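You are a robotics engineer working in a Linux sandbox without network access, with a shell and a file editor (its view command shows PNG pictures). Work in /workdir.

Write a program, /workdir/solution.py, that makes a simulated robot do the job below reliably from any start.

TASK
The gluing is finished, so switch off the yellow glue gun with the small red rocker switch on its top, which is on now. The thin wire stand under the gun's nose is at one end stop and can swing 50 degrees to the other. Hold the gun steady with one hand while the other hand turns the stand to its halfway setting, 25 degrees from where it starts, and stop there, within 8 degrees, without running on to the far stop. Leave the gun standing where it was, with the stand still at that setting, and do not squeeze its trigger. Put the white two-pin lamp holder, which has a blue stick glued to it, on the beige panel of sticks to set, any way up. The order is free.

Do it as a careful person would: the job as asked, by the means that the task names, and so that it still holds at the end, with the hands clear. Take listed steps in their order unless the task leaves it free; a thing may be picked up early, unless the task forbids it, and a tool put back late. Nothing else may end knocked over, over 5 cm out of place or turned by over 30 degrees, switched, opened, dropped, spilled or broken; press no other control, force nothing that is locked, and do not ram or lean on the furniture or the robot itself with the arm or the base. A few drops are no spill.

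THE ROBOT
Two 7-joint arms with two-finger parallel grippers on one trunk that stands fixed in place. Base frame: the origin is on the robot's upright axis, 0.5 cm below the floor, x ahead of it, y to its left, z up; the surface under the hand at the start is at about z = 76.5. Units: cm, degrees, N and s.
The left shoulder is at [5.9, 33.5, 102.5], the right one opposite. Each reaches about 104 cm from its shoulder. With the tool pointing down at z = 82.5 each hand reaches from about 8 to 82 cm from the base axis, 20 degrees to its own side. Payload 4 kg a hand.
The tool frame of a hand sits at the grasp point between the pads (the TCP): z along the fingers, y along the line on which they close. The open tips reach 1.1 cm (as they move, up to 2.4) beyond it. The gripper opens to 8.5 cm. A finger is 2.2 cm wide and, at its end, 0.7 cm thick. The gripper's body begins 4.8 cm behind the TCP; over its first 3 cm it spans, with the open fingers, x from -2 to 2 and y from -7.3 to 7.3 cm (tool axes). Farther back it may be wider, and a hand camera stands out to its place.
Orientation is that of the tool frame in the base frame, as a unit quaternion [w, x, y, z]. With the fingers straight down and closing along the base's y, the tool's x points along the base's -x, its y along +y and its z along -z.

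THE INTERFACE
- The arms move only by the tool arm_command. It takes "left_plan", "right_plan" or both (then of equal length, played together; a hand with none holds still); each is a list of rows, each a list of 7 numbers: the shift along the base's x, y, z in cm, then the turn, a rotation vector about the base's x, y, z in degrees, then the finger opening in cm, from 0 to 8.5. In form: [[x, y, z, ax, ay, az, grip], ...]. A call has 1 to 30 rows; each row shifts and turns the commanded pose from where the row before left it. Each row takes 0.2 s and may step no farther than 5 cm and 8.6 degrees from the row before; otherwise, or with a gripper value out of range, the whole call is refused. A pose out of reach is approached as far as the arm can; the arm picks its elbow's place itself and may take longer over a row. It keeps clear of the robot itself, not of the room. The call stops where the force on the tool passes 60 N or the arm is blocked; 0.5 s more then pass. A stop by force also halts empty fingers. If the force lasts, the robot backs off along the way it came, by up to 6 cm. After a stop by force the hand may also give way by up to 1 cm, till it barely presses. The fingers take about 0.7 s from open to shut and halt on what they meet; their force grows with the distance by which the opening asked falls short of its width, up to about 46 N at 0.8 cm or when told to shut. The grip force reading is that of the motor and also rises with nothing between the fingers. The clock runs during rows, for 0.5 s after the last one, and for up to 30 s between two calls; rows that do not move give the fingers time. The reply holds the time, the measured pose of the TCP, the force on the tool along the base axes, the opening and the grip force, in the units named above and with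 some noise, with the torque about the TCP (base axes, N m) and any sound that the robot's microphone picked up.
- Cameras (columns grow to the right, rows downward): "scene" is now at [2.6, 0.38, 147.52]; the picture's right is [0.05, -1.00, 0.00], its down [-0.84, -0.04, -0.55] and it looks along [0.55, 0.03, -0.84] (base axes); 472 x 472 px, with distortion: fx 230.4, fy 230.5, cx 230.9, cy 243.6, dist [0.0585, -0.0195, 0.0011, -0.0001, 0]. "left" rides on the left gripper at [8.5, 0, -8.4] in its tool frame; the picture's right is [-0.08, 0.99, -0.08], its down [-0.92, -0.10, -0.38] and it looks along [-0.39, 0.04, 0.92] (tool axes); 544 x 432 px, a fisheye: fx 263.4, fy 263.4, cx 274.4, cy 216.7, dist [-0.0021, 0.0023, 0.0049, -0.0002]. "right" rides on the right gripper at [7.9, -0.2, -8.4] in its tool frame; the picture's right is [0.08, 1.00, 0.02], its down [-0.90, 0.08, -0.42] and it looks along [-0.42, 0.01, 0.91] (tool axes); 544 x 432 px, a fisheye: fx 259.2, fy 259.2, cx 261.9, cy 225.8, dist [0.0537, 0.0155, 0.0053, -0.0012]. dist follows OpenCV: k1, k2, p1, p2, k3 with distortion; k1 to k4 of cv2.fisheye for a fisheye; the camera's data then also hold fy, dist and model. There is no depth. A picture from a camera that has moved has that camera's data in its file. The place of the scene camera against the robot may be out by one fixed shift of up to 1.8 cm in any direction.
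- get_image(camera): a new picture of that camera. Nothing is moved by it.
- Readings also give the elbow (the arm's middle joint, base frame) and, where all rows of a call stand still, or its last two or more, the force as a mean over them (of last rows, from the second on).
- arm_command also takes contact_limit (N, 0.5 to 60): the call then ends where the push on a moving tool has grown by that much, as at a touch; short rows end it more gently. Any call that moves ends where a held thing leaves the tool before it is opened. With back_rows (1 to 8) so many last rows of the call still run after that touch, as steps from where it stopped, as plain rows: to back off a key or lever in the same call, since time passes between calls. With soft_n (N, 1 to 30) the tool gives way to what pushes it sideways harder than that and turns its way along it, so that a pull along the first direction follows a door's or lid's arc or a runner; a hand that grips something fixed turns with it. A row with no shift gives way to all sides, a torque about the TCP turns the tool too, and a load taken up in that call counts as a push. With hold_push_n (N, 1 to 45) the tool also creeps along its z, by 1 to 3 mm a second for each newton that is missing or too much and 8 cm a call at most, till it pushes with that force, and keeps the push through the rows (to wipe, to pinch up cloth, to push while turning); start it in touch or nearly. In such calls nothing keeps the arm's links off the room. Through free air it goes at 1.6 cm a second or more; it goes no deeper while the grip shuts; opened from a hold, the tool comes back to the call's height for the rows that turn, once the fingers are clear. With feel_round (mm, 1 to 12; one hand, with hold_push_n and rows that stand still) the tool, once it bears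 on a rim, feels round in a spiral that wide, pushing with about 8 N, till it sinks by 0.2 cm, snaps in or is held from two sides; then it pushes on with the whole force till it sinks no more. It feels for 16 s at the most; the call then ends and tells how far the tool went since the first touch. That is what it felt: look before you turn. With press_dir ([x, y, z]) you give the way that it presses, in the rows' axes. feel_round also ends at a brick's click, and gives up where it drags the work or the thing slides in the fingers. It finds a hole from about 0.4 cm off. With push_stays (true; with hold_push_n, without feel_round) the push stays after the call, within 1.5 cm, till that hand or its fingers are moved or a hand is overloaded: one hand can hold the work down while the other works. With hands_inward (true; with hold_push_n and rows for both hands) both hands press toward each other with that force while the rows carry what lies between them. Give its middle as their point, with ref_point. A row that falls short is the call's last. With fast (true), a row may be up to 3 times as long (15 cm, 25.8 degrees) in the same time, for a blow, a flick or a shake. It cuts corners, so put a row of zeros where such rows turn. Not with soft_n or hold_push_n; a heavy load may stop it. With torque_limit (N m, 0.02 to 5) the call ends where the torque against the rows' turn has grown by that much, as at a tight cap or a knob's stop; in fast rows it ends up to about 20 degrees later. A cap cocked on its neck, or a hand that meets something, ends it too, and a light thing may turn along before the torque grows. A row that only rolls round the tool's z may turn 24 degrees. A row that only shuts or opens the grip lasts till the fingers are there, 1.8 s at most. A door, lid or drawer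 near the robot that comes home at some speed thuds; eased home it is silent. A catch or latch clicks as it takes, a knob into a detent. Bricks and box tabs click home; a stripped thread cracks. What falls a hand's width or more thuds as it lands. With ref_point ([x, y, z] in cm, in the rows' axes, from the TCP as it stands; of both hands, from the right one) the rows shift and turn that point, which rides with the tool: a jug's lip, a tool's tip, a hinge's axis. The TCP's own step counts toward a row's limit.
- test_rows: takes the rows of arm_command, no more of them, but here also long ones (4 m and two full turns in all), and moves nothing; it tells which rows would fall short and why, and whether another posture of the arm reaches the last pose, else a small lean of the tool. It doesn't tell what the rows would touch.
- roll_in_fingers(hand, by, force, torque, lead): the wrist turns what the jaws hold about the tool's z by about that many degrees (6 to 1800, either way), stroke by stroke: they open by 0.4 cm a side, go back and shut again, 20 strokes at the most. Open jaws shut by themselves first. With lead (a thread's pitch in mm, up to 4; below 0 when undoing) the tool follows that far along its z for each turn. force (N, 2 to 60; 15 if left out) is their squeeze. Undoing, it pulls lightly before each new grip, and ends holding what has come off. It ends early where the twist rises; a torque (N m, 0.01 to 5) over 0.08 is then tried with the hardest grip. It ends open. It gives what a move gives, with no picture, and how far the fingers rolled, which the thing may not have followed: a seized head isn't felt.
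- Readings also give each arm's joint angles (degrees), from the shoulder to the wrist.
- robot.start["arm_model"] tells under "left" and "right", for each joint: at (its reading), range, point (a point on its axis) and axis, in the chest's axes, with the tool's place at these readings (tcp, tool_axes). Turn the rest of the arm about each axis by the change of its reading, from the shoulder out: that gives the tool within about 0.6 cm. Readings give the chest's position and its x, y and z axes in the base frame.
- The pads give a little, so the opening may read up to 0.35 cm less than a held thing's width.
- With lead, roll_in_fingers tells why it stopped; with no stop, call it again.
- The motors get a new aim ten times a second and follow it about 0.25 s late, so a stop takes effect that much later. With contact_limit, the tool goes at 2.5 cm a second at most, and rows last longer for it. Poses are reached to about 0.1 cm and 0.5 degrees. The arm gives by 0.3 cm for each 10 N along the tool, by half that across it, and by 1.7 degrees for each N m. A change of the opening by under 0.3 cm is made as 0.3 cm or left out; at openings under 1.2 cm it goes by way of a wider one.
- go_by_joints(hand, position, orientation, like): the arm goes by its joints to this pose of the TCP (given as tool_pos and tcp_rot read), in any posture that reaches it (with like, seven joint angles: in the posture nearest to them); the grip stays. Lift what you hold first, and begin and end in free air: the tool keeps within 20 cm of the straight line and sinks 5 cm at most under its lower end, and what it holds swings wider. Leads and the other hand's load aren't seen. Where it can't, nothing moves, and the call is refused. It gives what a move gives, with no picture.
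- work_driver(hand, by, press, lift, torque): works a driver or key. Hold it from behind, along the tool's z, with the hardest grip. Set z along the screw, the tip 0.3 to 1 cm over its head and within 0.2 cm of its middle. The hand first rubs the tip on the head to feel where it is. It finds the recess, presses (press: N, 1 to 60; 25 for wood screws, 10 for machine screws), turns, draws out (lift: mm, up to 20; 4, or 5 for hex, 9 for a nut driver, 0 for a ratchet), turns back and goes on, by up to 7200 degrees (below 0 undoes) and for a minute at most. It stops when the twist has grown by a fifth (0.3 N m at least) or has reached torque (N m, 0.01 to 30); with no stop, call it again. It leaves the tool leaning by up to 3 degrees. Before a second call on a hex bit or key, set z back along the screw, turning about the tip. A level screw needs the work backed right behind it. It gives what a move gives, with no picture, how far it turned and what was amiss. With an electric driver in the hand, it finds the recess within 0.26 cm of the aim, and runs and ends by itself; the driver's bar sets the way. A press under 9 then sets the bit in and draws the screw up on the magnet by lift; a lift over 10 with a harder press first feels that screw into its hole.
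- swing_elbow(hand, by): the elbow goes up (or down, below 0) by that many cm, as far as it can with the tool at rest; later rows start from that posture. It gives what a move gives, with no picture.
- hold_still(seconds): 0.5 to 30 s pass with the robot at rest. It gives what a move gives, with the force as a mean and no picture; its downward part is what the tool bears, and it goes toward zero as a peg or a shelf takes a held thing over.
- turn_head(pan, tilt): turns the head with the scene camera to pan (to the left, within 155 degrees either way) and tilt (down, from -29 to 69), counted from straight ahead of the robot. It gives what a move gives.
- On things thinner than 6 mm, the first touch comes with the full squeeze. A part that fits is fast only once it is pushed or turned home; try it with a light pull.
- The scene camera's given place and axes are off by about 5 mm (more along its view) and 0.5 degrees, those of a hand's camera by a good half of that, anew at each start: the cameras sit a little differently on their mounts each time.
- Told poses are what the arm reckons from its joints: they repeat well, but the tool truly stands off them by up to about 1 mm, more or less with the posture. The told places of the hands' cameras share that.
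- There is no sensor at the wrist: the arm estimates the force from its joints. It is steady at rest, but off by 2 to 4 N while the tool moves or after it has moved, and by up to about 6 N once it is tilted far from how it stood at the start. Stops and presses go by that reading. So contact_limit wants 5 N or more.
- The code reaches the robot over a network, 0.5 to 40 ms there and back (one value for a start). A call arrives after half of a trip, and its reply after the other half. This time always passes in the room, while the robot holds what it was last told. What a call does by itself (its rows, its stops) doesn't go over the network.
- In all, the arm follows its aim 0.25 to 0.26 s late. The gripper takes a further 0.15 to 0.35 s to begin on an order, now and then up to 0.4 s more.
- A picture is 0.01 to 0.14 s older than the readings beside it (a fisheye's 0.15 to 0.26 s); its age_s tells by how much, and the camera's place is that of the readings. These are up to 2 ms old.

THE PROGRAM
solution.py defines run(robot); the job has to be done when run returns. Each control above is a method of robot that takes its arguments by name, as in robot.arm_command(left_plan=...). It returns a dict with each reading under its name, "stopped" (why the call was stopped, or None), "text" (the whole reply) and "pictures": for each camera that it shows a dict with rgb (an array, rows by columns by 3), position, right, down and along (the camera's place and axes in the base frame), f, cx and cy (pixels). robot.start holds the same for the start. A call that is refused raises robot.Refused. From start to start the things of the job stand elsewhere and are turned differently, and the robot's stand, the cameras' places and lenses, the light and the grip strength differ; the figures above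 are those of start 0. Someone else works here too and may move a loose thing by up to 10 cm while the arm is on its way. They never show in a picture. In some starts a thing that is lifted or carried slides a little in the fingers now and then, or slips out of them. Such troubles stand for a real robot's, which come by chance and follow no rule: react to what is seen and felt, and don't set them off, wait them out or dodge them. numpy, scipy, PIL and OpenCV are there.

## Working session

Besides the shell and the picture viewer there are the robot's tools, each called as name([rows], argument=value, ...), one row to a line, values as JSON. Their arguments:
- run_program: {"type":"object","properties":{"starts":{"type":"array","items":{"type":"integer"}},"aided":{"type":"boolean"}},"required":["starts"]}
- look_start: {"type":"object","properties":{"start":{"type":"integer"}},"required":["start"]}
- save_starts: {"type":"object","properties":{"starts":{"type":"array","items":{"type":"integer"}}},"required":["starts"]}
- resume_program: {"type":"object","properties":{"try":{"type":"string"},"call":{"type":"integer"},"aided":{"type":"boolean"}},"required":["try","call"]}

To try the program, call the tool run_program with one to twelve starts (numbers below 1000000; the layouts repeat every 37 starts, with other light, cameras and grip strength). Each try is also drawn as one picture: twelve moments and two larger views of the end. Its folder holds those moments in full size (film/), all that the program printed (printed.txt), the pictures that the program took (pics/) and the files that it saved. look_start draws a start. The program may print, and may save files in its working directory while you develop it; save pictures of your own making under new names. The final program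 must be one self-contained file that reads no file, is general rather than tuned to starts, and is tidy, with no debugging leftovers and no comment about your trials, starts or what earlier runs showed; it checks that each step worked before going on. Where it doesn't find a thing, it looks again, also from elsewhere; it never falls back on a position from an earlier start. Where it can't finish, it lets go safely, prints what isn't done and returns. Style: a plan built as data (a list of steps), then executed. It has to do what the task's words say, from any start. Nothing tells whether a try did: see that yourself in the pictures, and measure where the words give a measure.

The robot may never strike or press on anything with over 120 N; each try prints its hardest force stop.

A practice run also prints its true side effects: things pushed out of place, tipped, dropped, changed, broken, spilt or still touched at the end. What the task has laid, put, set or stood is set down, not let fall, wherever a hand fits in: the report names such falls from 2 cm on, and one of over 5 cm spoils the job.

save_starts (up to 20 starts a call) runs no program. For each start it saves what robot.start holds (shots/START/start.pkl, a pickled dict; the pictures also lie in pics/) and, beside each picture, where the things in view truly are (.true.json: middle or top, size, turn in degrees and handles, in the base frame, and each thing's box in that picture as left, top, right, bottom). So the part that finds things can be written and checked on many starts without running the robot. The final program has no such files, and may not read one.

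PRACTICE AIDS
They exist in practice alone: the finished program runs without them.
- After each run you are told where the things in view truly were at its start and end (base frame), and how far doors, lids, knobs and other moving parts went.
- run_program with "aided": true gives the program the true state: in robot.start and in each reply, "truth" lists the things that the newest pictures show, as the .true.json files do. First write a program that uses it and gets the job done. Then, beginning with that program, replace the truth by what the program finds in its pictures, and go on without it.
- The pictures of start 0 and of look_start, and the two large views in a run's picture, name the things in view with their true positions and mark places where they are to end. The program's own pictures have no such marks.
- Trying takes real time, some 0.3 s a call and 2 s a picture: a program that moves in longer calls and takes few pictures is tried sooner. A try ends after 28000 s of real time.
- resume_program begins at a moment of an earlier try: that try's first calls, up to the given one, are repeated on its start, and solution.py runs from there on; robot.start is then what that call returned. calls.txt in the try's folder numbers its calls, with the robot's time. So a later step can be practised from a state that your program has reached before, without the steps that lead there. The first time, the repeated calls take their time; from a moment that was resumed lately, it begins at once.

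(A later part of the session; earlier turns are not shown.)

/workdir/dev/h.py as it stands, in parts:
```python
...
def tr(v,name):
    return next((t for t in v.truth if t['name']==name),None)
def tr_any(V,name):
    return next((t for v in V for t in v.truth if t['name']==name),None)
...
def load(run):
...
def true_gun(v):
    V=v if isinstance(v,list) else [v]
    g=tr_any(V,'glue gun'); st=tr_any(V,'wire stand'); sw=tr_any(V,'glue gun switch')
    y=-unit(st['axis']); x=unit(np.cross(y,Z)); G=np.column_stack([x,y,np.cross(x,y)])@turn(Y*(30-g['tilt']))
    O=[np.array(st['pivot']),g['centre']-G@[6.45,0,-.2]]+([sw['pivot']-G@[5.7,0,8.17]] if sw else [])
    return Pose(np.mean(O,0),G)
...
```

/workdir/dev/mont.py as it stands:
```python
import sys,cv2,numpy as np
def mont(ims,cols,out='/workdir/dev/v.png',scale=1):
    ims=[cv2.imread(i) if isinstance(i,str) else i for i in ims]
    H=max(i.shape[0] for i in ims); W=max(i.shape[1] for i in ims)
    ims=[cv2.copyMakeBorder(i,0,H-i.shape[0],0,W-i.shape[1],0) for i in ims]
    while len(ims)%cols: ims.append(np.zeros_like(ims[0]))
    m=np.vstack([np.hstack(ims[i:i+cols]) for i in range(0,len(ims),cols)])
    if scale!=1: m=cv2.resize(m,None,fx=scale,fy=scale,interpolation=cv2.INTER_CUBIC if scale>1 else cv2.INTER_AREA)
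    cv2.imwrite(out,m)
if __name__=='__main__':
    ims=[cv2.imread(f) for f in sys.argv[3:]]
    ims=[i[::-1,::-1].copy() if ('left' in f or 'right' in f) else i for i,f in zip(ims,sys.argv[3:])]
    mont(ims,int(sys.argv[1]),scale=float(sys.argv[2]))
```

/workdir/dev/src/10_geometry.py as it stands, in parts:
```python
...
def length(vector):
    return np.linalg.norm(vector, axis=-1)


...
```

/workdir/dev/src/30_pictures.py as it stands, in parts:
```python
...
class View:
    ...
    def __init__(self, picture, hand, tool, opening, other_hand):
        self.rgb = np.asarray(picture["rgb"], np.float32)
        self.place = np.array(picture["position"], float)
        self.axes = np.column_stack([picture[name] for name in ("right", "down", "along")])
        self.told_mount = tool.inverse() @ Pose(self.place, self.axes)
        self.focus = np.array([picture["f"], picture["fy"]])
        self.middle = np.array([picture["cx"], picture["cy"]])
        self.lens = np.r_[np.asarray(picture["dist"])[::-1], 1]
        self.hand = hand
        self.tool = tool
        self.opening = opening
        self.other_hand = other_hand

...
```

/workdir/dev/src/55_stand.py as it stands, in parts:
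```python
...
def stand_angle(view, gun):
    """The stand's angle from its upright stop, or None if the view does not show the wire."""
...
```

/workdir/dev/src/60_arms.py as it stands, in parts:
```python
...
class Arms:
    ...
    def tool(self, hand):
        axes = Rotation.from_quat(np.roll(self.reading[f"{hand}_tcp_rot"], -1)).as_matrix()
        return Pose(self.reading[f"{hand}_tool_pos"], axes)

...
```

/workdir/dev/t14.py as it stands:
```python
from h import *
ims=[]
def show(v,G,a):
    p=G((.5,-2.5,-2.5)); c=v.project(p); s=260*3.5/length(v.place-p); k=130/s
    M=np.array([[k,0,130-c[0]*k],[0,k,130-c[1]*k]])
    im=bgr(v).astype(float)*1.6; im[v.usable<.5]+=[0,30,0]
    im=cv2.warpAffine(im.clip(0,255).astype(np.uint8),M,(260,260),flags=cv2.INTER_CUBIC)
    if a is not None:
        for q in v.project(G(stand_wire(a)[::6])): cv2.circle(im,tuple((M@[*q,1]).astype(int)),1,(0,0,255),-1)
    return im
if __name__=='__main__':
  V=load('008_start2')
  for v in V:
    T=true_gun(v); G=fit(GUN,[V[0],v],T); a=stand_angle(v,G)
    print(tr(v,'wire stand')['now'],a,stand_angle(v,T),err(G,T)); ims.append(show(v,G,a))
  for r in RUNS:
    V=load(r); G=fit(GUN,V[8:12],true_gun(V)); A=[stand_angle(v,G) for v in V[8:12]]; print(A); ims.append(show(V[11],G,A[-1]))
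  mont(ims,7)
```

run_program(starts=[0,1,3,4,5,6,8,9], aided=true)

```text
start 0: the program ran to its end; ended at 426 s after 371 calls; force stops 0; side effects: none; picture: runs/019_start0/film.png
truly, at the start (base frame, cm): glue gun middle [81.4, -15.5, 80.3], turned 75.0 degrees; wire stand middle [83.2, -9.1, 77.7], turned to 0.0 degrees (shut 0.0, open 50.0); lamp holder middle [77.1, 9.0, 79.2], turned 137.0 degrees; stick panel middle [31.0, 15.4, 76.7], turned 175.0 degrees; lid middle [62.2, 26.1, 97.5], turned 29.0 degrees; water bottle middle [62.2, 26.1, 87.1], turned 29.0 degrees; stick lamp shade middle [48.8, 27.9, 80.9], turned -85.0 degrees; bead jar lid middle [74.8, 24.9, 85.4], turned -157.0 degrees; bead jar middle [74.8, 24.9, 81.1], turned -157.0 degrees; popsicle stick middle [66.2, 3.5, 76.6], turned 126.0 degrees; popsicle stick middle [66.6, 40.8, 76.6], turned -82.0 degrees; hot glue stick middle [55.6, -30.5, 77.4], turned -98.0 degrees; popsicle stick middle [63.4, -2.1, 76.6], turned 175.0 degrees; hot glue stick middle [57.3, -30.9, 77.4], turned -96.0 degrees; square-ended popsicle stick middle [78.3, 10.2, 79.3], turned -29.0 degrees; hot glue stick middle [58.9, -31.2, 77.4], turned -98.0 degrees
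truly, at the end (base frame, cm): glue gun switch middle [81.4, -14.4, 88.6], turned to -10.0 degrees (shut -10.0, open 10.0); glue gun middle [81.2, -15.3, 80.1], turned 74.0 degrees; wire stand middle [82.7, -10.1, 77.6], turned to 23.7 degrees (shut 0.0, open 50.0); lamp holder middle [31.4, 15.3, 79.6], turned 137.0 degrees; stick panel middle [31.1, 15.3, 76.7], turned 175.0 degrees; lid middle [62.2, 26.1, 97.5], turned 29.0 degrees; water bottle middle [62.2, 26.1, 87.1], turned 29.0 degrees; stick lamp shade middle [48.8, 27.9, 80.9], turned -85.0 degrees; beige peg jaw middle [49.7, -43.1, 77.0], turned to -0.0 degrees (shut 0.0, open 19.0); wooden peg middle [49.0, -42.6, 77.0], turned -143.0 degrees; hot glue stick middle [57.3, -30.9, 77.4], turned -96.0 degrees; hot glue stick middle [58.9, -31.2, 77.4], turned -98.0 degrees; hot glue stick middle [55.6, -30.5, 77.4], turned -98.0 degrees; wooden peg middle [50.2, -51.5, 77.0], turned -151.0 degrees; brown peg jaw middle [50.8, -52.2, 77.0], turned to -0.0 degrees (shut 0.0, open 19.0); hot glue stick middle [60.7, -31.0, 77.4], turned -96.0 degrees
truly, parts that move: wire stand turns from 0 (shut) to 50 (open) degrees: 0 at the start, 0 to 23.7 on the way, 23.7 at the end; beige peg jaw turns from 0 (shut) to 19 (open) degrees: -0 at the start, -0 to -0 on the way, -0 at the end; brown peg jaw turns from 0 (shut) to 19 (open) degrees: -0 at the start, -0 to -0 on the way, -0 at the end; glue gun switch turns from -10 (shut) to 10 (open) degrees: 10 at the start, -10 to 10 on the way, -10 at the end; glue gun trigger turns from 0 (shut) to 20 (open) degrees: -0 at the start, -0 to -0 on the way, -0 at the end; first table socket switch turns from -10 (shut) to 10 (open) degrees: -10 at the start, -10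 to -10 on the way, -10 at the end; second table socket switch turns from -10 (shut) to 10 (open) degrees: -10 at the start, -10 to -10 on the way, -10 at the end; third table socket switch turns from -10 (shut) to 10 (open) degrees: -10 at the start, -10 to -10 on the way, -10 at the end
Could not turn the stand halfway: the wire stand is not to be seen.
All done.

start 1: the program ran to its end; ended at 290 s after 244 calls; force stops 0; side effects: none; picture: runs/019_start1/film.png
truly, at the start (base frame, cm): glue gun middle [79.8, -14.3, 80.6], turned 78.0 degrees; wire stand middle [81.2, -7.9, 78.1], turned to 0.0 degrees (shut 0.0, open 50.0); lamp holder middle [75.9, 8.5, 79.5], turned 169.0 degrees; stick panel middle [38.6, -17.3, 77.0], turned -55.0 degrees; stick lamp shade middle [46.2, 22.4, 81.2], turned -65.0 degrees; bead jar lid middle [69.3, 26.1, 85.7], turned -155.0 degrees; hot glue stick middle [54.9, -30.8, 77.7], turned -94.0 degrees; hot glue stick middle [56.6, -31.1, 77.7], turned -92.0 degrees; hot glue stick middle [58.3, -31.4, 77.7], turned -94.0 degrees; brown peg jaw middle [53.4, -42.7, 77.3], turned to -0.0 degrees (shut 0.0, open 19.0); wooden peg middle [52.8, -43.4, 77.3], turned -57.0 degrees; refill tray middle [57.5, -31.1, 77.6], turned -93.0 degrees; hot glue stick middle [60.0, -31.1, 77.7], turned -92.0 degrees; bead jar middle [69.3, 26.1, 81.4], turned -155.0 degrees; wooden peg middle [43.0, -48.0, 77.3], turned -129.0 degrees; beige peg jaw middle [43.9, -48.3, 77.3], turned to -0.0 degrees (shut 0.0, open 19.0)
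truly, at the end (base frame, cm): glue gun switch middle [79.8, -13.2, 88.9], turned to -10.0 degrees (shut -10.0, open 10.0); glue gun middle [79.7, -14.2, 80.5], turned 77.0 degrees; wire stand middle [80.9, -9.0, 77.9], turned to 24.9 degrees (shut 0.0, open 50.0); lamp holder middle [38.2, -16.9, 79.9], turned 169.0 degrees; stick panel middle [38.6, -17.3, 77.0], turned -55.0 degrees; bead jar lid middle [69.3, 26.1, 85.7], turned -155.0 degrees; brown peg jaw middle [53.4, -42.7, 77.3], turned to -0.0 degrees (shut 0.0, open 19.0); wooden peg middle [52.8, -43.4, 77.3], turned -57.0 degrees; stick lamp shade middle [46.2, 22.4, 81.2], turned -65.0 degrees; hot glue stick middle [56.6, -31.1, 77.7], turned -92.0 degrees; hot glue stick middle [58.3, -31.4, 77.7], turned -94.0 degrees; hot glue stick middle [54.9, -30.8, 77.7], turned -94.0 degrees; hot glue stick middle [60.0, -31.1, 77.7], turned -92.0 degrees; popsicle stick middle [54.7, 45.9, 76.9], turned -17.0 degrees; refill tray middle [57.5, -31.1, 77.6], turned -93.0 degrees; beige peg jaw middle [43.9, -48.3, 77.3], turned to -0.0 degrees (shut 0.0, open 19.0)
truly, parts that move: wire stand turns from 0 (shut) to 50 (open) degrees: 0 at the start, 0 to 24.9 on the way, 24.9 at the end; brown peg jaw turns from 0 (shut) to 19 (open) degrees: -0 at the start, -0 to -0 on the way, -0 at the end; beige peg jaw turns from 0 (shut) to 19 (open) degrees: -0 at the start, -0 to -0 on the way, -0 at the end; glue gun switch turns from -10 (shut) to 10 (open) degrees: 10 at the start, -10 to 10 on the way, -10 at the end; glue gun trigger turns from 0 (shut) to 20 (open) degrees: -0 at the start, -0 to -0 on the way, -0 at the end; first table socket switch turns from -10 (shut) to 10 (open) degrees: -10 at the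 start, -10 to -10 on the way, -10 at the end; second table socket switch turns from -10 (shut) to 10 (open) degrees: -10 at the start, -10 to -10 on the way, -10 at the end; third table socket switch turns from -10 (shut) to 10 (open) degrees: -10 at the start, -10 to -10 on the way, -10 at the end
All done.

start 3: the program ran to its end; ended at 311 s after 265 calls; force stops 0; side effects: none; picture: runs/019_start3/film.png
truly, at the start (base frame, cm): glue gun middle [81.9, -5.5, 80.2], turned 87.0 degrees; lamp holder middle [74.4, 16.1, 79.1], turned 161.0 degrees; stick panel middle [41.7, -15.3, 76.6], turned -142.0 degrees; lid middle [55.8, 14.4, 97.4], turned 48.0 degrees; water bottle middle [55.8, 14.4, 87.0], turned 48.0 degrees; bead jar lid middle [53.6, -33.0, 85.3], turned -168.0 degrees; stick lamp shade middle [41.4, 29.1, 80.8], turned -98.0 degrees; bead jar middle [53.6, -33.0, 81.0], turned -168.0 degrees; popsicle stick middle [60.4, 7.6, 76.5], turned -152.0 degrees; hot glue stick middle [60.1, -25.8, 77.3], turned -85.0 degrees; hot glue stick middle [61.8, -25.8, 77.3], turned -83.0 degrees; popsicle stick middle [56.8, -17.1, 76.5], turned 42.0 degrees; hot glue stick middle [63.5, -25.8, 77.3], turned -85.0 degrees; refill tray middle [62.7, -25.7, 77.2], turned -84.0 degrees; hot glue stick middle [65.2, -25.2, 77.3], turned -83.0 degrees; square-ended popsicle stick middle [75.1, 17.7, 79.2], turned -5.0 degrees
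truly, at the end (base frame, cm): glue gun switch middle [82.1, -4.4, 88.5], turned to -10.0 degrees (shut -10.0, open 10.0); glue gun middle [82.0, -5.3, 80.1], turned 87.0 degrees; wire stand middle [82.3, 0.1, 77.5], turned to 23.7 degrees (shut 0.0, open 50.0); lamp holder middle [41.6, -14.7, 79.5], turned 165.0 degrees; stick panel middle [41.6, -15.3, 76.6], turned -142.0 degrees; bead jar lid middle [53.6, -33.0, 85.3], turned -168.0 degrees; lid middle [55.8, 14.4, 97.4], turned 48.0 degrees; bead jar middle [53.6, -33.0, 81.0], turned -168.0 degrees; stick lamp shade middle [41.4, 29.1, 80.8], turned -98.0 degrees; beige peg jaw middle [55.1, -47.3, 76.9], turned to -0.0 degrees (shut 0.0, open 19.0); wooden peg middle [54.1, -47.6, 76.9], turned -91.0 degrees; wooden peg middle [59.8, -45.5, 76.9], turned -72.0 degrees; brown peg jaw middle [60.6, -44.9, 76.9], turned to -0.0 degrees (shut 0.0, open 19.0); water bottle middle [55.8, 14.4, 87.0], turned 48.0 degrees; popsicle stick middle [46.9, 50.1, 76.5], turned -59.0 degrees; hot glue stick middle [60.1, -25.8, 77.3], turned -85.0 degrees
truly, parts that move: beige peg jaw turns from 0 (shut) to 19 (open) degrees: -0 at the start, -0 to -0 on the way, -0 at the end; brown peg jaw turns from 0 (shut) to 19 (open) degrees: -0 at the start, -0 to -0 on the way, -0 at the end; wire stand turns from 0 (shut) to 50 (open) degrees: 0 at the start, 0 to 23.7 on the way, 23.7 at the end; glue gun trigger turns from 0 (shut) to 20 (open) degrees: -0 at the start, -0 to -0 on the way, -0 at the end; glue gun switch turns from -10 (shut) to 10 (open) degrees: 10 at the start, -10 to 10 on the way, -10 at the end; first table socket switch turns from -10 (shut) to 10 (open) degrees: -10 at the start, -10 to -10 on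 the way, -10 at the end; second table socket switch turns from -10 (shut) to 10 (open) degrees: -10 at the start, -10 to -10 on the way, -10 at the end; third table socket switch turns from -10 (shut) to 10 (open) degrees: -10 at the start, -10 to -10 on the way, -10 at the end
All done.

start 4: the program ran to its end; ended at 461 s after 356 calls; force stops 0; side effects: none; picture: runs/019_start4/film.png
truly, at the start (base frame, cm): glue gun middle [86.0, -11.4, 80.6], turned 84.0 degrees; wire stand middle [86.7, -4.8, 78.0], turned to 0.0 degrees (shut 0.0, open 50.0); lamp holder middle [79.1, 12.3, 79.5], turned 172.0 degrees; stick panel middle [41.9, -2.5, 77.0], turned -95.0 degrees; lid middle [62.4, 14.8, 97.8], turned 126.0 degrees; stick lamp shade middle [49.1, 16.7, 81.2], turned -102.0 degrees; water bottle middle [62.4, 14.8, 87.4], turned 126.0 degrees; bead jar lid middle [60.4, -10.0, 85.7], turned 80.0 degrees; hot glue stick middle [63.2, -30.6, 77.7], turned -88.0 degrees; popsicle stick middle [61.1, -21.0, 76.9], turned 24.0 degrees; bead jar middle [60.4, -9.9, 81.5], turned 80.0 degrees; hot glue stick middle [64.9, -30.7, 77.7], turned -86.0 degrees; refill tray middle [65.8, -30.6, 77.6], turned -87.0 degrees; hot glue stick middle [66.6, -30.8, 77.7], turned -88.0 degrees; beige peg jaw middle [59.5, -43.5, 77.3], turned to -0.0 degrees (shut 0.0, open 19.0); hot glue stick middle [68.3, -30.3, 77.7], turned -86.0 degrees
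truly, at the end (base frame, cm): glue gun switch middle [86.0, -10.2, 88.9], turned to -10.0 degrees (shut -10.0, open 10.0); glue gun middle [85.9, -11.1, 80.4], turned 83.0 degrees; wire stand middle [86.6, -5.8, 77.9], turned to 25.7 degrees (shut 0.0, open 50.0); lamp holder middle [42.0, -3.1, 79.9], turned -158.0 degrees; stick panel middle [41.9, -2.5, 77.0], turned -95.0 degrees; lid middle [62.4, 14.8, 97.8], turned 126.0 degrees; wooden peg middle [59.3, -44.3, 77.3], turned -30.0 degrees; beige peg jaw middle [59.5, -43.5, 77.3], turned to -0.0 degrees (shut 0.0, open 19.0); popsicle stick middle [53.5, 44.1, 76.9], turned -4.0 degrees; hot glue stick middle [63.2, -30.6, 77.7], turned -88.0 degrees; wooden peg middle [65.6, -50.1, 77.3], turned -117.0 degrees; water bottle middle [62.4, 14.8, 87.4], turned 126.0 degrees; hot glue stick middle [64.9, -30.7, 77.7], turned -86.0 degrees; brown peg jaw middle [66.5, -50.3, 77.3], turned to -0.0 degrees (shut 0.0, open 19.0); stick lamp shade middle [49.1, 16.7, 81.2], turned -102.0 degrees; hot glue stick middle [66.6, -30.8, 77.7], turned -88.0 degrees
truly, parts that move: wire stand turns from 0 (shut) to 50 (open) degrees: 0 at the start, 0 to 25.7 on the way, 25.7 at the end; beige peg jaw turns from 0 (shut) to 19 (open) degrees: -0 at the start, -0 to -0 on the way, -0 at the end; brown peg jaw turns from 0 (shut) to 19 (open) degrees: -0 at the start, -0 to -0 on the way, -0 at the end; glue gun switch turns from -10 (shut) to 10 (open) degrees: 10 at the start, -10 to 10 on the way, -10 at the end; glue gun trigger turns from 0 (shut) to 20 (open) degrees: -0 at the start, -0 to -0 on the way, -0 at the end; first table socket switch turns from -10 (shut) to 10 (open) degrees: -10 at the start, -10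 to -10 on the way, -10 at the end; second table socket switch turns from -10 (shut) to 10 (open) degrees: -10 at the start, -10 to -10 on the way, -10 at the end; third table socket switch turns from -10 (shut) to 10 (open) degrees: -10 at the start, -10 to -10 on the way, -10 at the end
Could not carry the lamp holder over the panel: the left hand has no free way within its reach.
Could not carry the lamp holder over the panel: the left hand has no free way within its reach.
All done.

start 5: the program ran to its end; ended at 288 s after 240 calls; force stops 0; side effects: none; picture: runs/019_start5/film.png
truly, at the start (base frame, cm): glue gun switch middle [80.9, -9.8, 89.0], turned to 10.0 degrees (shut -10.0, open 10.0); glue gun middle [80.6, -10.5, 80.6], turned 78.0 degrees; wire stand middle [81.9, -4.0, 78.0], turned to 0.0 degrees (shut 0.0, open 50.0); lamp holder middle [76.0, 13.6, 79.5], turned 139.0 degrees; stick panel middle [38.2, 1.6, 76.9], turned -106.0 degrees; popsicle stick middle [55.7, -8.6, 76.8], turned 71.0 degrees; hot glue stick middle [55.7, -27.0, 77.7], turned -94.0 degrees; popsicle stick middle [59.1, -15.9, 76.8], turned 8.0 degrees; hot glue stick middle [57.4, -27.3, 77.7], turned -92.0 degrees; stick lamp shade middle [46.6, 25.8, 81.1], turned -118.0 degrees; refill tray middle [58.3, -27.3, 77.5], turned -93.0 degrees; hot glue stick middle [59.1, -27.6, 77.7], turned -94.0 degrees; hot glue stick middle [60.8, -27.3, 77.7], turned -92.0 degrees; wooden peg middle [47.6, -39.1, 77.3], turned -141.0 degrees; popsicle stick middle [58.2, 0.2, 76.8], turned -122.0 degrees; beige peg jaw middle [48.4, -39.7, 77.3], turned to -0.0 degrees (shut 0.0, open 19.0)
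truly, at the end (base frame, cm): glue gun switch middle [80.8, -9.4, 88.8], turned to -10.0 degrees (shut -10.0, open 10.0); glue gun middle [80.6, -10.4, 80.4], turned 78.0 degrees; wire stand middle [81.8, -5.1, 77.8], turned to 24.9 degrees (shut 0.0, open 50.0); lamp holder middle [38.1, 2.2, 79.9], turned 139.0 degrees; stick panel middle [38.2, 1.6, 76.9], turned -106.0 degrees; stick lamp shade middle [46.6, 25.8, 81.1], turned -118.0 degrees; brown peg jaw middle [54.9, -48.4, 77.3], turned to -0.0 degrees (shut 0.0, open 19.0); beige peg jaw middle [48.4, -39.7, 77.3], turned to -0.0 degrees (shut 0.0, open 19.0); wooden peg middle [54.3, -49.1, 77.3], turned -54.0 degrees; wooden peg middle [47.6, -39.1, 77.3], turned -141.0 degrees; popsicle stick middle [55.4, 44.9, 76.8], turned -61.0 degrees; hot glue stick middle [57.4, -27.3, 77.7], turned -92.0 degrees; hot glue stick middle [59.1, -27.6, 77.7], turned -94.0 degrees; hot glue stick middle [55.7, -27.0, 77.7], turned -94.0 degrees; hot glue stick middle [60.8, -27.3, 77.7], turned -92.0 degrees; refill tray middle [58.3, -27.3, 77.5], turned -93.0 degrees
truly, parts that move: glue gun switch turns from -10 (shut) to 10 (open) degrees: 10 at the start, -10 to 10 on the way, -10 at the end; wire stand turns from 0 (shut) to 50 (open) degrees: 0 at the start, 0 to 24.9 on the way, 24.9 at the end; beige peg jaw turns from 0 (shut) to 19 (open) degrees: -0 at the start, -0 to -0 on the way, -0 at the end; brown peg jaw turns from 0 (shut) to 19 (open) degrees: -0 at the start, -0 to -0 on the way, -0 at the end; glue gun trigger turns from 0 (shut) to 20 (open) degrees: -0 at the start, -0 to -0 on the way, -0 at the end; first table socket switch turns from -10 (shut) to 10 (open) degrees: -10 at the start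, -10 to -10 on the way, -10 at the end; second table socket switch turns from -10 (shut) to 10 (open) degrees: -10 at the start, -10 to -10 on the way, -10 at the end; third table socket switch turns from -10 (shut) to 10 (open) degrees: -10 at the start, -10 to -10 on the way, -10 at the end
All done.

start 6: the program ran to its end; ended at 295 s after 248 calls; force stops 0; side effects: none; picture: runs/019_start6/film.png
truly, at the start (base frame, cm): glue gun switch middle [79.4, -16.7, 87.6], turned to 10.0 degrees (shut -10.0, open 10.0); glue gun middle [79.1, -17.4, 79.1], turned 78.0 degrees; wire stand middle [80.5, -10.9, 76.6], turned to 0.0 degrees (shut 0.0, open 50.0); lamp holder middle [72.1, 7.2, 78.1], turned 144.0 degrees; stick panel middle [41.2, -12.0, 75.5], turned 148.0 degrees; bead jar lid middle [57.0, 10.5, 84.2], turned -54.0 degrees; bead jar middle [57.0, 10.5, 80.0], turned -54.0 degrees; lid middle [71.9, 26.0, 96.3], turned 131.0 degrees; stick lamp shade middle [40.7, 15.1, 79.7], turned -107.0 degrees; water bottle middle [71.9, 26.0, 86.0], turned 131.0 degrees; square-ended popsicle stick middle [73.1, 8.5, 78.1], turned -22.0 degrees; popsicle stick middle [52.4, -5.6, 75.4], turned -97.0 degrees; popsicle stick middle [73.6, 3.0, 75.4], turned 171.0 degrees; hot glue stick middle [54.2, -33.8, 76.2], turned -94.0 degrees; stick offcut middle [64.1, 32.7, 75.4], turned -103.0 degrees; hot glue stick middle [55.8, -34.1, 76.2], turned -92.0 degrees
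truly, at the end (base frame, cm): glue gun switch middle [79.3, -16.3, 87.4], turned to -10.0 degrees (shut -10.0, open 10.0); glue gun middle [79.1, -17.3, 78.9], turned 77.0 degrees; wire stand middle [80.3, -12.1, 76.4], turned to 24.9 degrees (shut 0.0, open 50.0); lamp holder middle [41.3, -11.7, 78.5], turned 149.0 degrees; stick panel middle [41.2, -12.0, 75.5], turned 148.0 degrees; lid middle [71.9, 26.0, 96.3], turned 131.0 degrees; hot glue stick middle [55.8, -34.1, 76.2], turned -92.0 degrees; hot glue stick middle [57.5, -34.4, 76.2], turned -94.0 degrees; hot glue stick middle [54.2, -33.8, 76.2], turned -94.0 degrees; popsicle stick middle [52.2, 36.3, 75.4], turned -69.0 degrees; hot glue stick middle [59.3, -34.1, 76.2], turned -92.0 degrees; beige peg jaw middle [47.7, -46.1, 75.8], turned to -0.0 degrees (shut 0.0, open 19.0); refill tray middle [56.7, -34.2, 76.1], turned -93.0 degrees; wooden peg middle [47.3, -47.0, 75.8], turned -41.0 degrees; water bottle middle [71.9, 26.0, 86.0], turned 131.0 degrees; wooden peg middle [55.1, -54.8, 75.8], turned -113.0 degrees
truly, parts that move: glue gun switch turns from -10 (shut) to 10 (open) degrees: 10 at the start, -10 to 10 on the way, -10 at the end; wire stand turns from 0 (shut) to 50 (open) degrees: 0 at the start, 0 to 24.9 on the way, 24.9 at the end; beige peg jaw turns from 0 (shut) to 19 (open) degrees: -0 at the start, -0 to -0 on the way, -0 at the end; glue gun trigger turns from 0 (shut) to 20 (open) degrees: -0 at the start, -0 to -0 on the way, -0 at the end; first table socket switch turns from -10 (shut) to 10 (open) degrees: -10 at the start, -10 to -10 on the way, -10 at the end; brown peg jaw turns from 0 (shut) to 19 (open) degrees: -0 at the start, -0 to -0 on the way, -0 at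 the end; second table socket switch turns from -10 (shut) to 10 (open) degrees: -10 at the start, -10 to -10 on the way, -10 at the end; third table socket switch turns from -10 (shut) to 10 (open) degrees: -10 at the start, -10 to -10 on the way, -10 at the end
All done.

start 8: the program ran to its end; ended at 287 s after 240 calls; force stops 0; side effects: none; picture: runs/019_start8/film.png
truly, at the start (base frame, cm): glue gun middle [83.8, -10.5, 79.0], turned 76.0 degrees; wire stand middle [85.4, -4.1, 76.5], turned to 0.0 degrees (shut 0.0, open 50.0); lamp holder middle [79.4, 13.7, 78.0], turned 169.0 degrees; stick panel middle [33.1, 18.9, 75.4], turned 114.0 degrees; stick lamp shade middle [49.1, 24.7, 79.6], turned -131.0 degrees; bead jar lid middle [64.8, 16.3, 84.1], turned -144.0 degrees; bead jar middle [64.8, 16.3, 79.9], turned -144.0 degrees; hot glue stick middle [58.5, -26.2, 76.1], turned -96.0 degrees; popsicle stick middle [58.2, 4.9, 75.3], turned -105.0 degrees; popsicle stick middle [60.8, -7.6, 75.3], turned -15.0 degrees; hot glue stick middle [60.1, -26.6, 76.1], turned -94.0 degrees; refill tray middle [61.0, -26.7, 76.0], turned -95.0 degrees; hot glue stick middle [61.8, -26.9, 76.1], turned -96.0 degrees; hot glue stick middle [63.5, -26.7, 76.1], turned -94.0 degrees; popsicle stick middle [65.8, -14.8, 75.3], turned -14.0 degrees; popsicle stick middle [67.0, 4.3, 75.3], turned -133.0 degrees
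truly, at the end (base frame, cm): glue gun switch middle [84.1, -9.5, 87.3], turned to -10.0 degrees (shut -10.0, open 10.0); glue gun middle [83.8, -10.4, 78.8], turned 75.0 degrees; wire stand middle [85.2, -5.4, 76.3], turned to 27.6 degrees (shut 0.0, open 50.0); lamp holder middle [32.7, 18.5, 78.4], turned 169.0 degrees; stick panel middle [33.1, 18.9, 75.4], turned 114.0 degrees; stick lamp shade middle [49.1, 24.7, 79.6], turned -131.0 degrees; wooden peg middle [57.9, -41.7, 75.7], turned -88.0 degrees; brown peg jaw middle [58.8, -41.5, 75.7], turned to -0.0 degrees (shut 0.0, open 19.0); beige peg jaw middle [54.9, -47.2, 75.7], turned to -0.0 degrees (shut 0.0, open 19.0); wooden peg middle [54.5, -48.1, 75.7], turned -38.0 degrees; bead jar lid middle [64.8, 16.3, 84.1], turned -144.0 degrees; hot glue stick middle [58.5, -26.2, 76.1], turned -96.0 degrees; hot glue stick middle [60.1, -26.6, 76.1], turned -94.0 degrees; hot glue stick middle [61.8, -26.9, 76.1], turned -96.0 degrees; hot glue stick middle [63.5, -26.7, 76.1], turned -94.0 degrees; refill tray middle [61.0, -26.7, 76.0], turned -95.0 degrees
truly, parts that move: wire stand turns from 0 (shut) to 50 (open) degrees: 0 at the start, 0 to 27.6 on the way, 27.6 at the end; brown peg jaw turns from 0 (shut) to 19 (open) degrees: -0 at the start, -0 to -0 on the way, -0 at the end; beige peg jaw turns from 0 (shut) to 19 (open) degrees: -0 at the start, -0 to -0 on the way, -0 at the end; glue gun switch turns from -10 (shut) to 10 (open) degrees: 10 at the start, -10 to 10 on the way, -10 at the end; glue gun trigger turns from 0 (shut) to 20 (open) degrees: -0 at the start, -0 to -0 on the way, -0 at the end; first table socket switch turns from -10 (shut) to 10 (open) degrees: -10 at the start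, -10 to -10 on the way, -10 at the end; second table socket switch turns from -10 (shut) to 10 (open) degrees: -10 at the start, -10 to -10 on the way, -10 at the end; third table socket switch turns from -10 (shut) to 10 (open) degrees: -10 at the start, -10 to -10 on the way, -10 at the end
All done.

start 9: the program ran to its end; ended at 294 s after 240 calls; force stops 0; side effects: none; picture: runs/019_start9/film.png
truly, at the start (base frame, cm): glue gun middle [83.7, -12.1, 80.8], turned 85.0 degrees; lamp holder middle [77.7, 10.5, 79.7], turned 175.0 degrees; stick panel middle [33.2, -4.6, 77.2], turned 52.0 degrees; hot glue stick middle [60.9, -31.3, 77.9], turned -88.0 degrees; popsicle stick middle [54.2, -22.8, 77.1], turned 34.0 degrees; hot glue stick middle [62.6, -31.4, 77.9], turned -86.0 degrees; hot glue stick middle [64.3, -31.5, 77.9], turned -88.0 degrees; refill tray middle [63.5, -31.4, 77.8], turned -87.0 degrees; beige peg jaw middle [57.4, -43.0, 77.5], turned to -0.0 degrees (shut 0.0, open 19.0); hot glue stick middle [66.0, -31.0, 77.9], turned -86.0 degrees; wooden peg middle [57.1, -43.9, 77.5], turned -34.0 degrees; stick lamp shade middle [43.2, 27.4, 81.4], turned -130.0 degrees; bead jar lid middle [60.5, 7.4, 85.9], turned 76.0 degrees; popsicle stick middle [65.2, -20.2, 77.1], turned 23.0 degrees; bead jar middle [60.5, 7.4, 81.6], turned 76.0 degrees; wooden peg middle [62.1, -53.9, 77.5], turned -138.0 degrees
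truly, at the end (base frame, cm): glue gun switch middle [83.8, -11.0, 89.0], turned to -10.0 degrees (shut -10.0, open 10.0); glue gun middle [83.7, -11.9, 80.6], turned 84.0 degrees; wire stand middle [84.3, -6.7, 78.1], turned to 27.3 degrees (shut 0.0, open 50.0); lamp holder middle [33.1, -4.1, 80.1], turned 175.0 degrees; stick panel middle [33.2, -4.7, 77.2], turned 52.0 degrees; stick lamp shade middle [43.2, 27.4, 81.4], turned -130.0 degrees; wooden peg middle [57.1, -43.9, 77.5], turned -34.0 degrees; beige peg jaw middle [57.4, -43.0, 77.5], turned to -0.0 degrees (shut 0.0, open 19.0); hot glue stick middle [60.9, -31.3, 77.9], turned -88.0 degrees; popsicle stick middle [57.8, 44.8, 77.1], turned -23.0 degrees; hot glue stick middle [62.6, -31.4, 77.9], turned -86.0 degrees; hot glue stick middle [64.3, -31.5, 77.9], turned -88.0 degrees; popsicle stick middle [58.1, 47.7, 77.1], turned -5.0 degrees; wooden peg middle [62.1, -53.9, 77.5], turned -138.0 degrees; refill tray middle [63.5, -31.4, 77.8], turned -87.0 degrees; hot glue stick middle [66.0, -31.0, 77.9], turned -86.0 degrees
truly, parts that move: beige peg jaw turns from 0 (shut) to 19 (open) degrees: -0 at the start, -0 to -0 on the way, -0 at the end; brown peg jaw turns from 0 (shut) to 19 (open) degrees: -0 at the start, -0 to -0 on the way, -0 at the end; glue gun switch turns from -10 (shut) to 10 (open) degrees: 10 at the start, -10 to 10 on the way, -10 at the end; wire stand turns from 0 (shut) to 50 (open) degrees: 0 at the start, 0 to 27.3 on the way, 27.3 at the end; glue gun trigger turns from 0 (shut) to 20 (open) degrees: -0 at the start, -0 to -0 on the way, -0 at the end; first table socket switch turns from -10 (shut) to 10 (open) degrees: -10 at the start, -10 to -10 on the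 way, -10 at the end; second table socket switch turns from -10 (shut) to 10 (open) degrees: -10 at the start, -10 to -10 on the way, -10 at the end; third table socket switch turns from -10 (shut) to 10 (open) degrees: -10 at the start, -10 to -10 on the way, -10 at the end
All done.
```

```bash
cd /workdir/dev; cat > brief.py <<'E'
import sys,glob,re
for d in sorted(glob.glob(f'/workdir/runs/{sys.argv[1]}*'),key=lambda d:int(d.split('start')[1])):
    L=open(d+'/log.txt').read().split('\n'); o=[]; step=''
    for l in L:
        if l.startswith('=='): step=l
        elif l.startswith('!!'): o.append('!!'+l[11:-2]+'@'+re.sub('.* shot','shot',step))
        elif 'sight lamp' in l or ('sight panel' in l and 'look for' not in step): o.append(l.split()[1][0].upper()+'/'.join(re.search(r'\[(.*?)\]',l)[1].split()[:2 if 'lamp' in l else 1]).replace('0.','.'))
        elif 'choose' in l:
            w=l.split()
            if float(w[5])>.15 or w[1]=='carry_holder': o.append(f'{w[1][:6]}(d{w[3]} c{w[5]} top{w[-1]})')
        elif 'glow' in l: o.append('g%.2f'%float(l.split()[1]))
        elif 'stand [' in l:
            m=re.search(r'\[(.*?)\] (\S+)',l); o.append('s'+m[1].replace(' ','').replace('.0','')+'='+m[2])
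        elif 'call' in l and 'test_rows' not in l: o.append('click' if 'click' in l else 'thud' if 'thud' in l else 'stop')
        elif 'test_rows' in l: o.append('short')
        elif 'confirm' in l:
            w=l.split(); r=float(w[-3])/max(float(w[-1]),.01)
            if r<.9 or float(w[-1])<.5: o.append(f'conf{w[-3]}/{w[-1]}')
    print(d.split('/')[-1],' '.join(o))
E
python brief.py 019
```

```text
019_start0 L.71/.67 L.97/.74 carry_(d0.16 c0.00 top6.7) P.6 stop P.91 L.89/.7 s1,-0.5,1.75=0.1 g0.93 stop g0.96 s1,np.float64(0),1.25=-0.0 g0.91 click g0.78 s2.75,-0.5,2.25=0.0 s9=6.2 sNone=13.3 !!'the wire stand is not to be seen@shot 40 call 184 s14.5,14.75,14.75=13.9 s15,14.5,15.5=13.9 s16.25=15.0 s20.25=18.0 s25.5=22.6 s23.25,22.5,24.5=22.6 s23,23.5,24.75=23.7
019_start1 L.77/.67 L.98/.74 carry_(d0.00 c0.00 top6.5) P.7 stop P.92 L.94/.62 s0.5,-1.5,1=0.2 g0.90 click g0.73 s0.75,np.float64(0),-0.25=0.0 conf0.43/0.58 s17=15.4 conf0.44/0.59 s20.75=19.2 conf0.44/0.58 s21=19.4 conf0.43/0.58 s26=23.7 s24,22.25,24.25=23.7 s23.75,24.75,None=24.9
019_start3 L.69/.67 L.98/.74 carry_(d0.00 c0.00 top6.6) P.69 stop P.94 L.95/.56 s1,-0.75,0.25=0.2 g0.90 stop g0.93 s1.5,-1,np.float64(0)=-0.0 g0.90 click g0.73 s0.25,-0.25,1=0.0 s9.75=13.3 s22.25=19.8 s23.75=21.3 s22.5,21.25,21.75=21.3 s24.5,24,25.5=23.7
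019_start4 L.74/.66 L.98/.74 !!'the left hand has no free way within its reach@shot 12 call 53 L.77/.68 L.98/.74 !!'the left hand has no free way within its reach@shot 24 call 111 L.68/.66 L.98/.74 carry_(d1.11 c0.00 top9.8) P.72 stop P.94 L.98/.64 s3.25,None,1.5=0.1 g0.93 click g0.76 s3.75,1.25,2=0.0 s7=5.2 s12.5=13.4 s25.75=23.5 s24.25,25.5,25.25=23.5 s25.25,26.25,27=25.7
019_start5 L.83/.68 L.98/.74 carry_(d0.00 c0.00 top6.6) P.7 stop P.94 L.92/.76 s2,-0.75,0.5=0.1 g0.94 click g0.70 s1.25,0.5,1.25=0.0 s5=6.0 s19.25=17.4 s27.5=24.4 s25,25,26.25=24.3 s23.25,24.5,25.75=24.9
019_start6 L.77/.65 L.98/.74 carry_(d0.00 c0.00 top6.6) P.72 stop P.96 L.95/.64 s0.75,-0.5,1.25=0.2 g0.96 click g0.74 s0.25,-2.5,1.25=0.0 s11.25=8.4 s22.25=18.1 s21.5=18.8 s22=20.2 s27.25=24.5 s25.5,24,26.75=24.5 s24,25.5,26=24.9
019_start8 L.71/.67 L.98/.74 carry_(d0.64 c0.00 top6.6) P.74 stop P.95 L.96/.65 s2.75,np.float64(0),1.75=0.1 g1.00 click g0.77 s0.75,-0.75,1.75=0.0 s4.5=5.7 s21=20.2 s26.5=25.1 s26,25.75,26.75=25.1 s26.25,28.25,27.75=27.6
019_start9 L.88/.67 L.98/.74 carry_(d0.48 c0.00 top6.6) P.72 stop P.92 L.94/.62 snp.float64(0),-2,np.float64(0)=0.2 g0.89 click g0.69 s1.75,-3.25,np.float64(0)=0.0 s15.25=14.3 s17.25=19.0 s26.5=25.5 s26.5,24.25,26.5=25.4 s25.75,22,23.5=27.3
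```

```bash
cd /workdir/dev; cat > t19.py <<'E'
from h import *
from t14 import show
# collect close/mid views of the stand with truth
D=[]
for r in sorted(glob.glob('/workdir/runs/01[89]_*')):
    r=r.split('/')[-1]; V=load(r)
    for i,v in enumerate(V):
        t=tr(v,'wire stand')
        if t and tr(v,'glue gun') and v.hand=='left' and v.opening<.1 and length(v.place-t['pivot'])<36: D.append((r,i,v,true_gun(v),t['now']))
pickle.dump([(r,i,{k:x for k,x in v.__dict__.items() if k not in('told_mount','tool','truth')},(v.tool.place,v.tool.axes),(G.place,G.axes),a) for r,i,v,G,a in D],open('stand.pkl','wb'))
print(len(D))
ims=[]
for r,i,v,G,a in D:
    if length(v.place-G.place)<17 and 10<a<21: 
        im=show(v,G,None); cv2.putText(im,f'{r[9:]} {i} {a} {stand_angle(v,G)}',(3,14),0,.5,(255,255,255)); ims.append(im)
mont(ims[:18],6)
E
python t19.py
```

```text
210
```

View /workdir/dev/v.png

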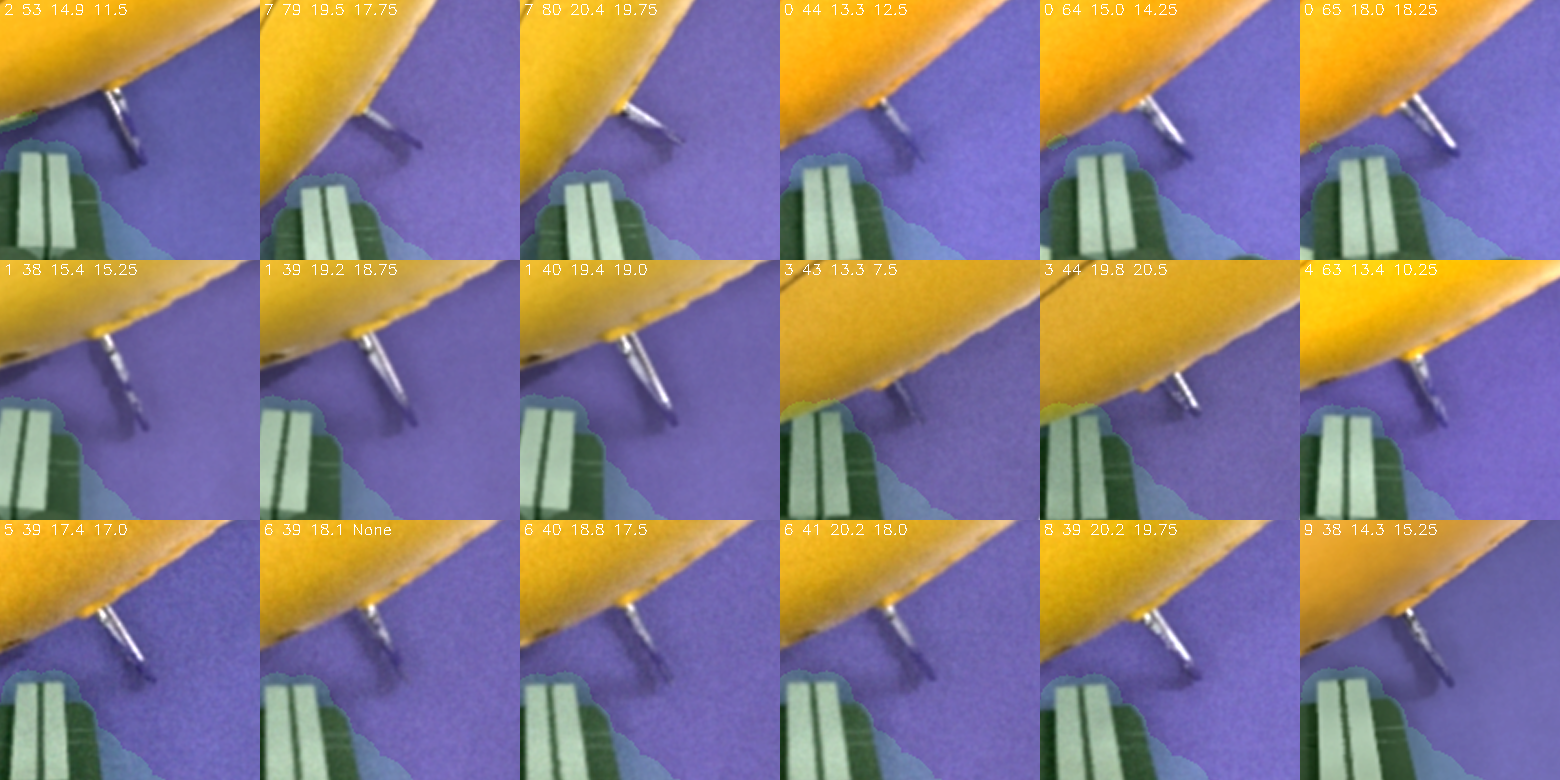

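```bash
cd /workdir/dev; cat > t20.py <<'E'
from h import *
ims=[]
for r in sys.argv[1:]:
  V=load(r)
  for f in sorted(glob.glob(f'/workdir/runs/{r}/heights*.npy'),key=lambda f:int(f.split('heights')[1][:-4]))[:3]:
    H=np.load(f); im=cv2.applyColorMap((H*10).astype(np.uint8),cv2.COLORMAP_JET); im[H==0]=0
    im=cv2.resize(im[::-1,::-1],None,fx=4,fy=4,interpolation=0)
    for n,rad in(('water bottle',3.3),('bead jar',3.3),('stick lamp shade',6),('lamp holder',1.6),('stick panel',5)):
        t=tr_any(V,n)
        if t: cv2.circle(im,(int((51.5-t['centre'][1])*4),int((99.5-t['centre'][0])*4)),int(rad*4),(255,255,255),1)
    ims.append(im)
mont(ims,3)
E
python t20.py 019_start4 019_start0; python - <<'E'
import pickle,glob,numpy as np
for r in sorted(glob.glob('/workdir/runs/01[289]_*')):
    S=pickle.load(open(r+'/shots.pkl','rb')); last={}; o=[]
    for i,s in enumerate(S):
        for t in s['truth']:
            n=t['name']
            if n in('glue gun','lamp holder','stick panel','water bottle','bead jar','stick lamp shade'):
                if n in last and np.linalg.norm(np.subtract(t['centre'],last[n]))>.9: o.append((i,n,np.subtract(t['centre'],last[n]).round(1).tolist()))
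                last[n]=t['centre']
    print(r[-10:],o)
E
```

```text
012_start7 [(85, 'glue gun', [0.0, 0.7, -1.1])]
018_start2 [(13, 'lamp holder', [-29.7, -28.3, 3.4]), (15, 'lamp holder', [0.0, 0.0, -3.0])]
018_start7 [(13, 'lamp holder', [-33.4, -22.1, 3.5]), (15, 'lamp holder', [0.0, 0.0, -3.1])]
019_start0 [(12, 'lamp holder', [-45.8, 6.4, 3.5]), (14, 'lamp holder', [0.1, -0.1, -3.0])]
019_start1 [(12, 'lamp holder', [-37.6, -25.4, 3.6]), (14, 'lamp holder', [-0.1, 0.0, -3.2])]
019_start3 [(12, 'lamp holder', [-32.8, -30.8, 3.5]), (14, 'lamp holder', [0.0, 0.0, -3.1])]
019_start4 [(36, 'lamp holder', [-37.1, -15.4, 3.4]), (38, 'lamp holder', [0.0, 0.0, -3.0])]
019_start5 [(12, 'lamp holder', [-38.0, -11.4, 3.5]), (14, 'lamp holder', [0.1, 0.0, -3.1])]
019_start6 [(12, 'lamp holder', [-30.7, -18.8, 2.9]), (14, 'lamp holder', [-0.1, -0.1, -2.5])]
019_start8 [(12, 'lamp holder', [-46.7, 4.8, 3.3]), (14, 'lamp holder', [0.0, 0.0, -2.9])]
019_start9 [(12, 'lamp holder', [-44.6, -14.6, 3.5]), (14, 'lamp holder', [0.0, 0.0, -3.1])]
```

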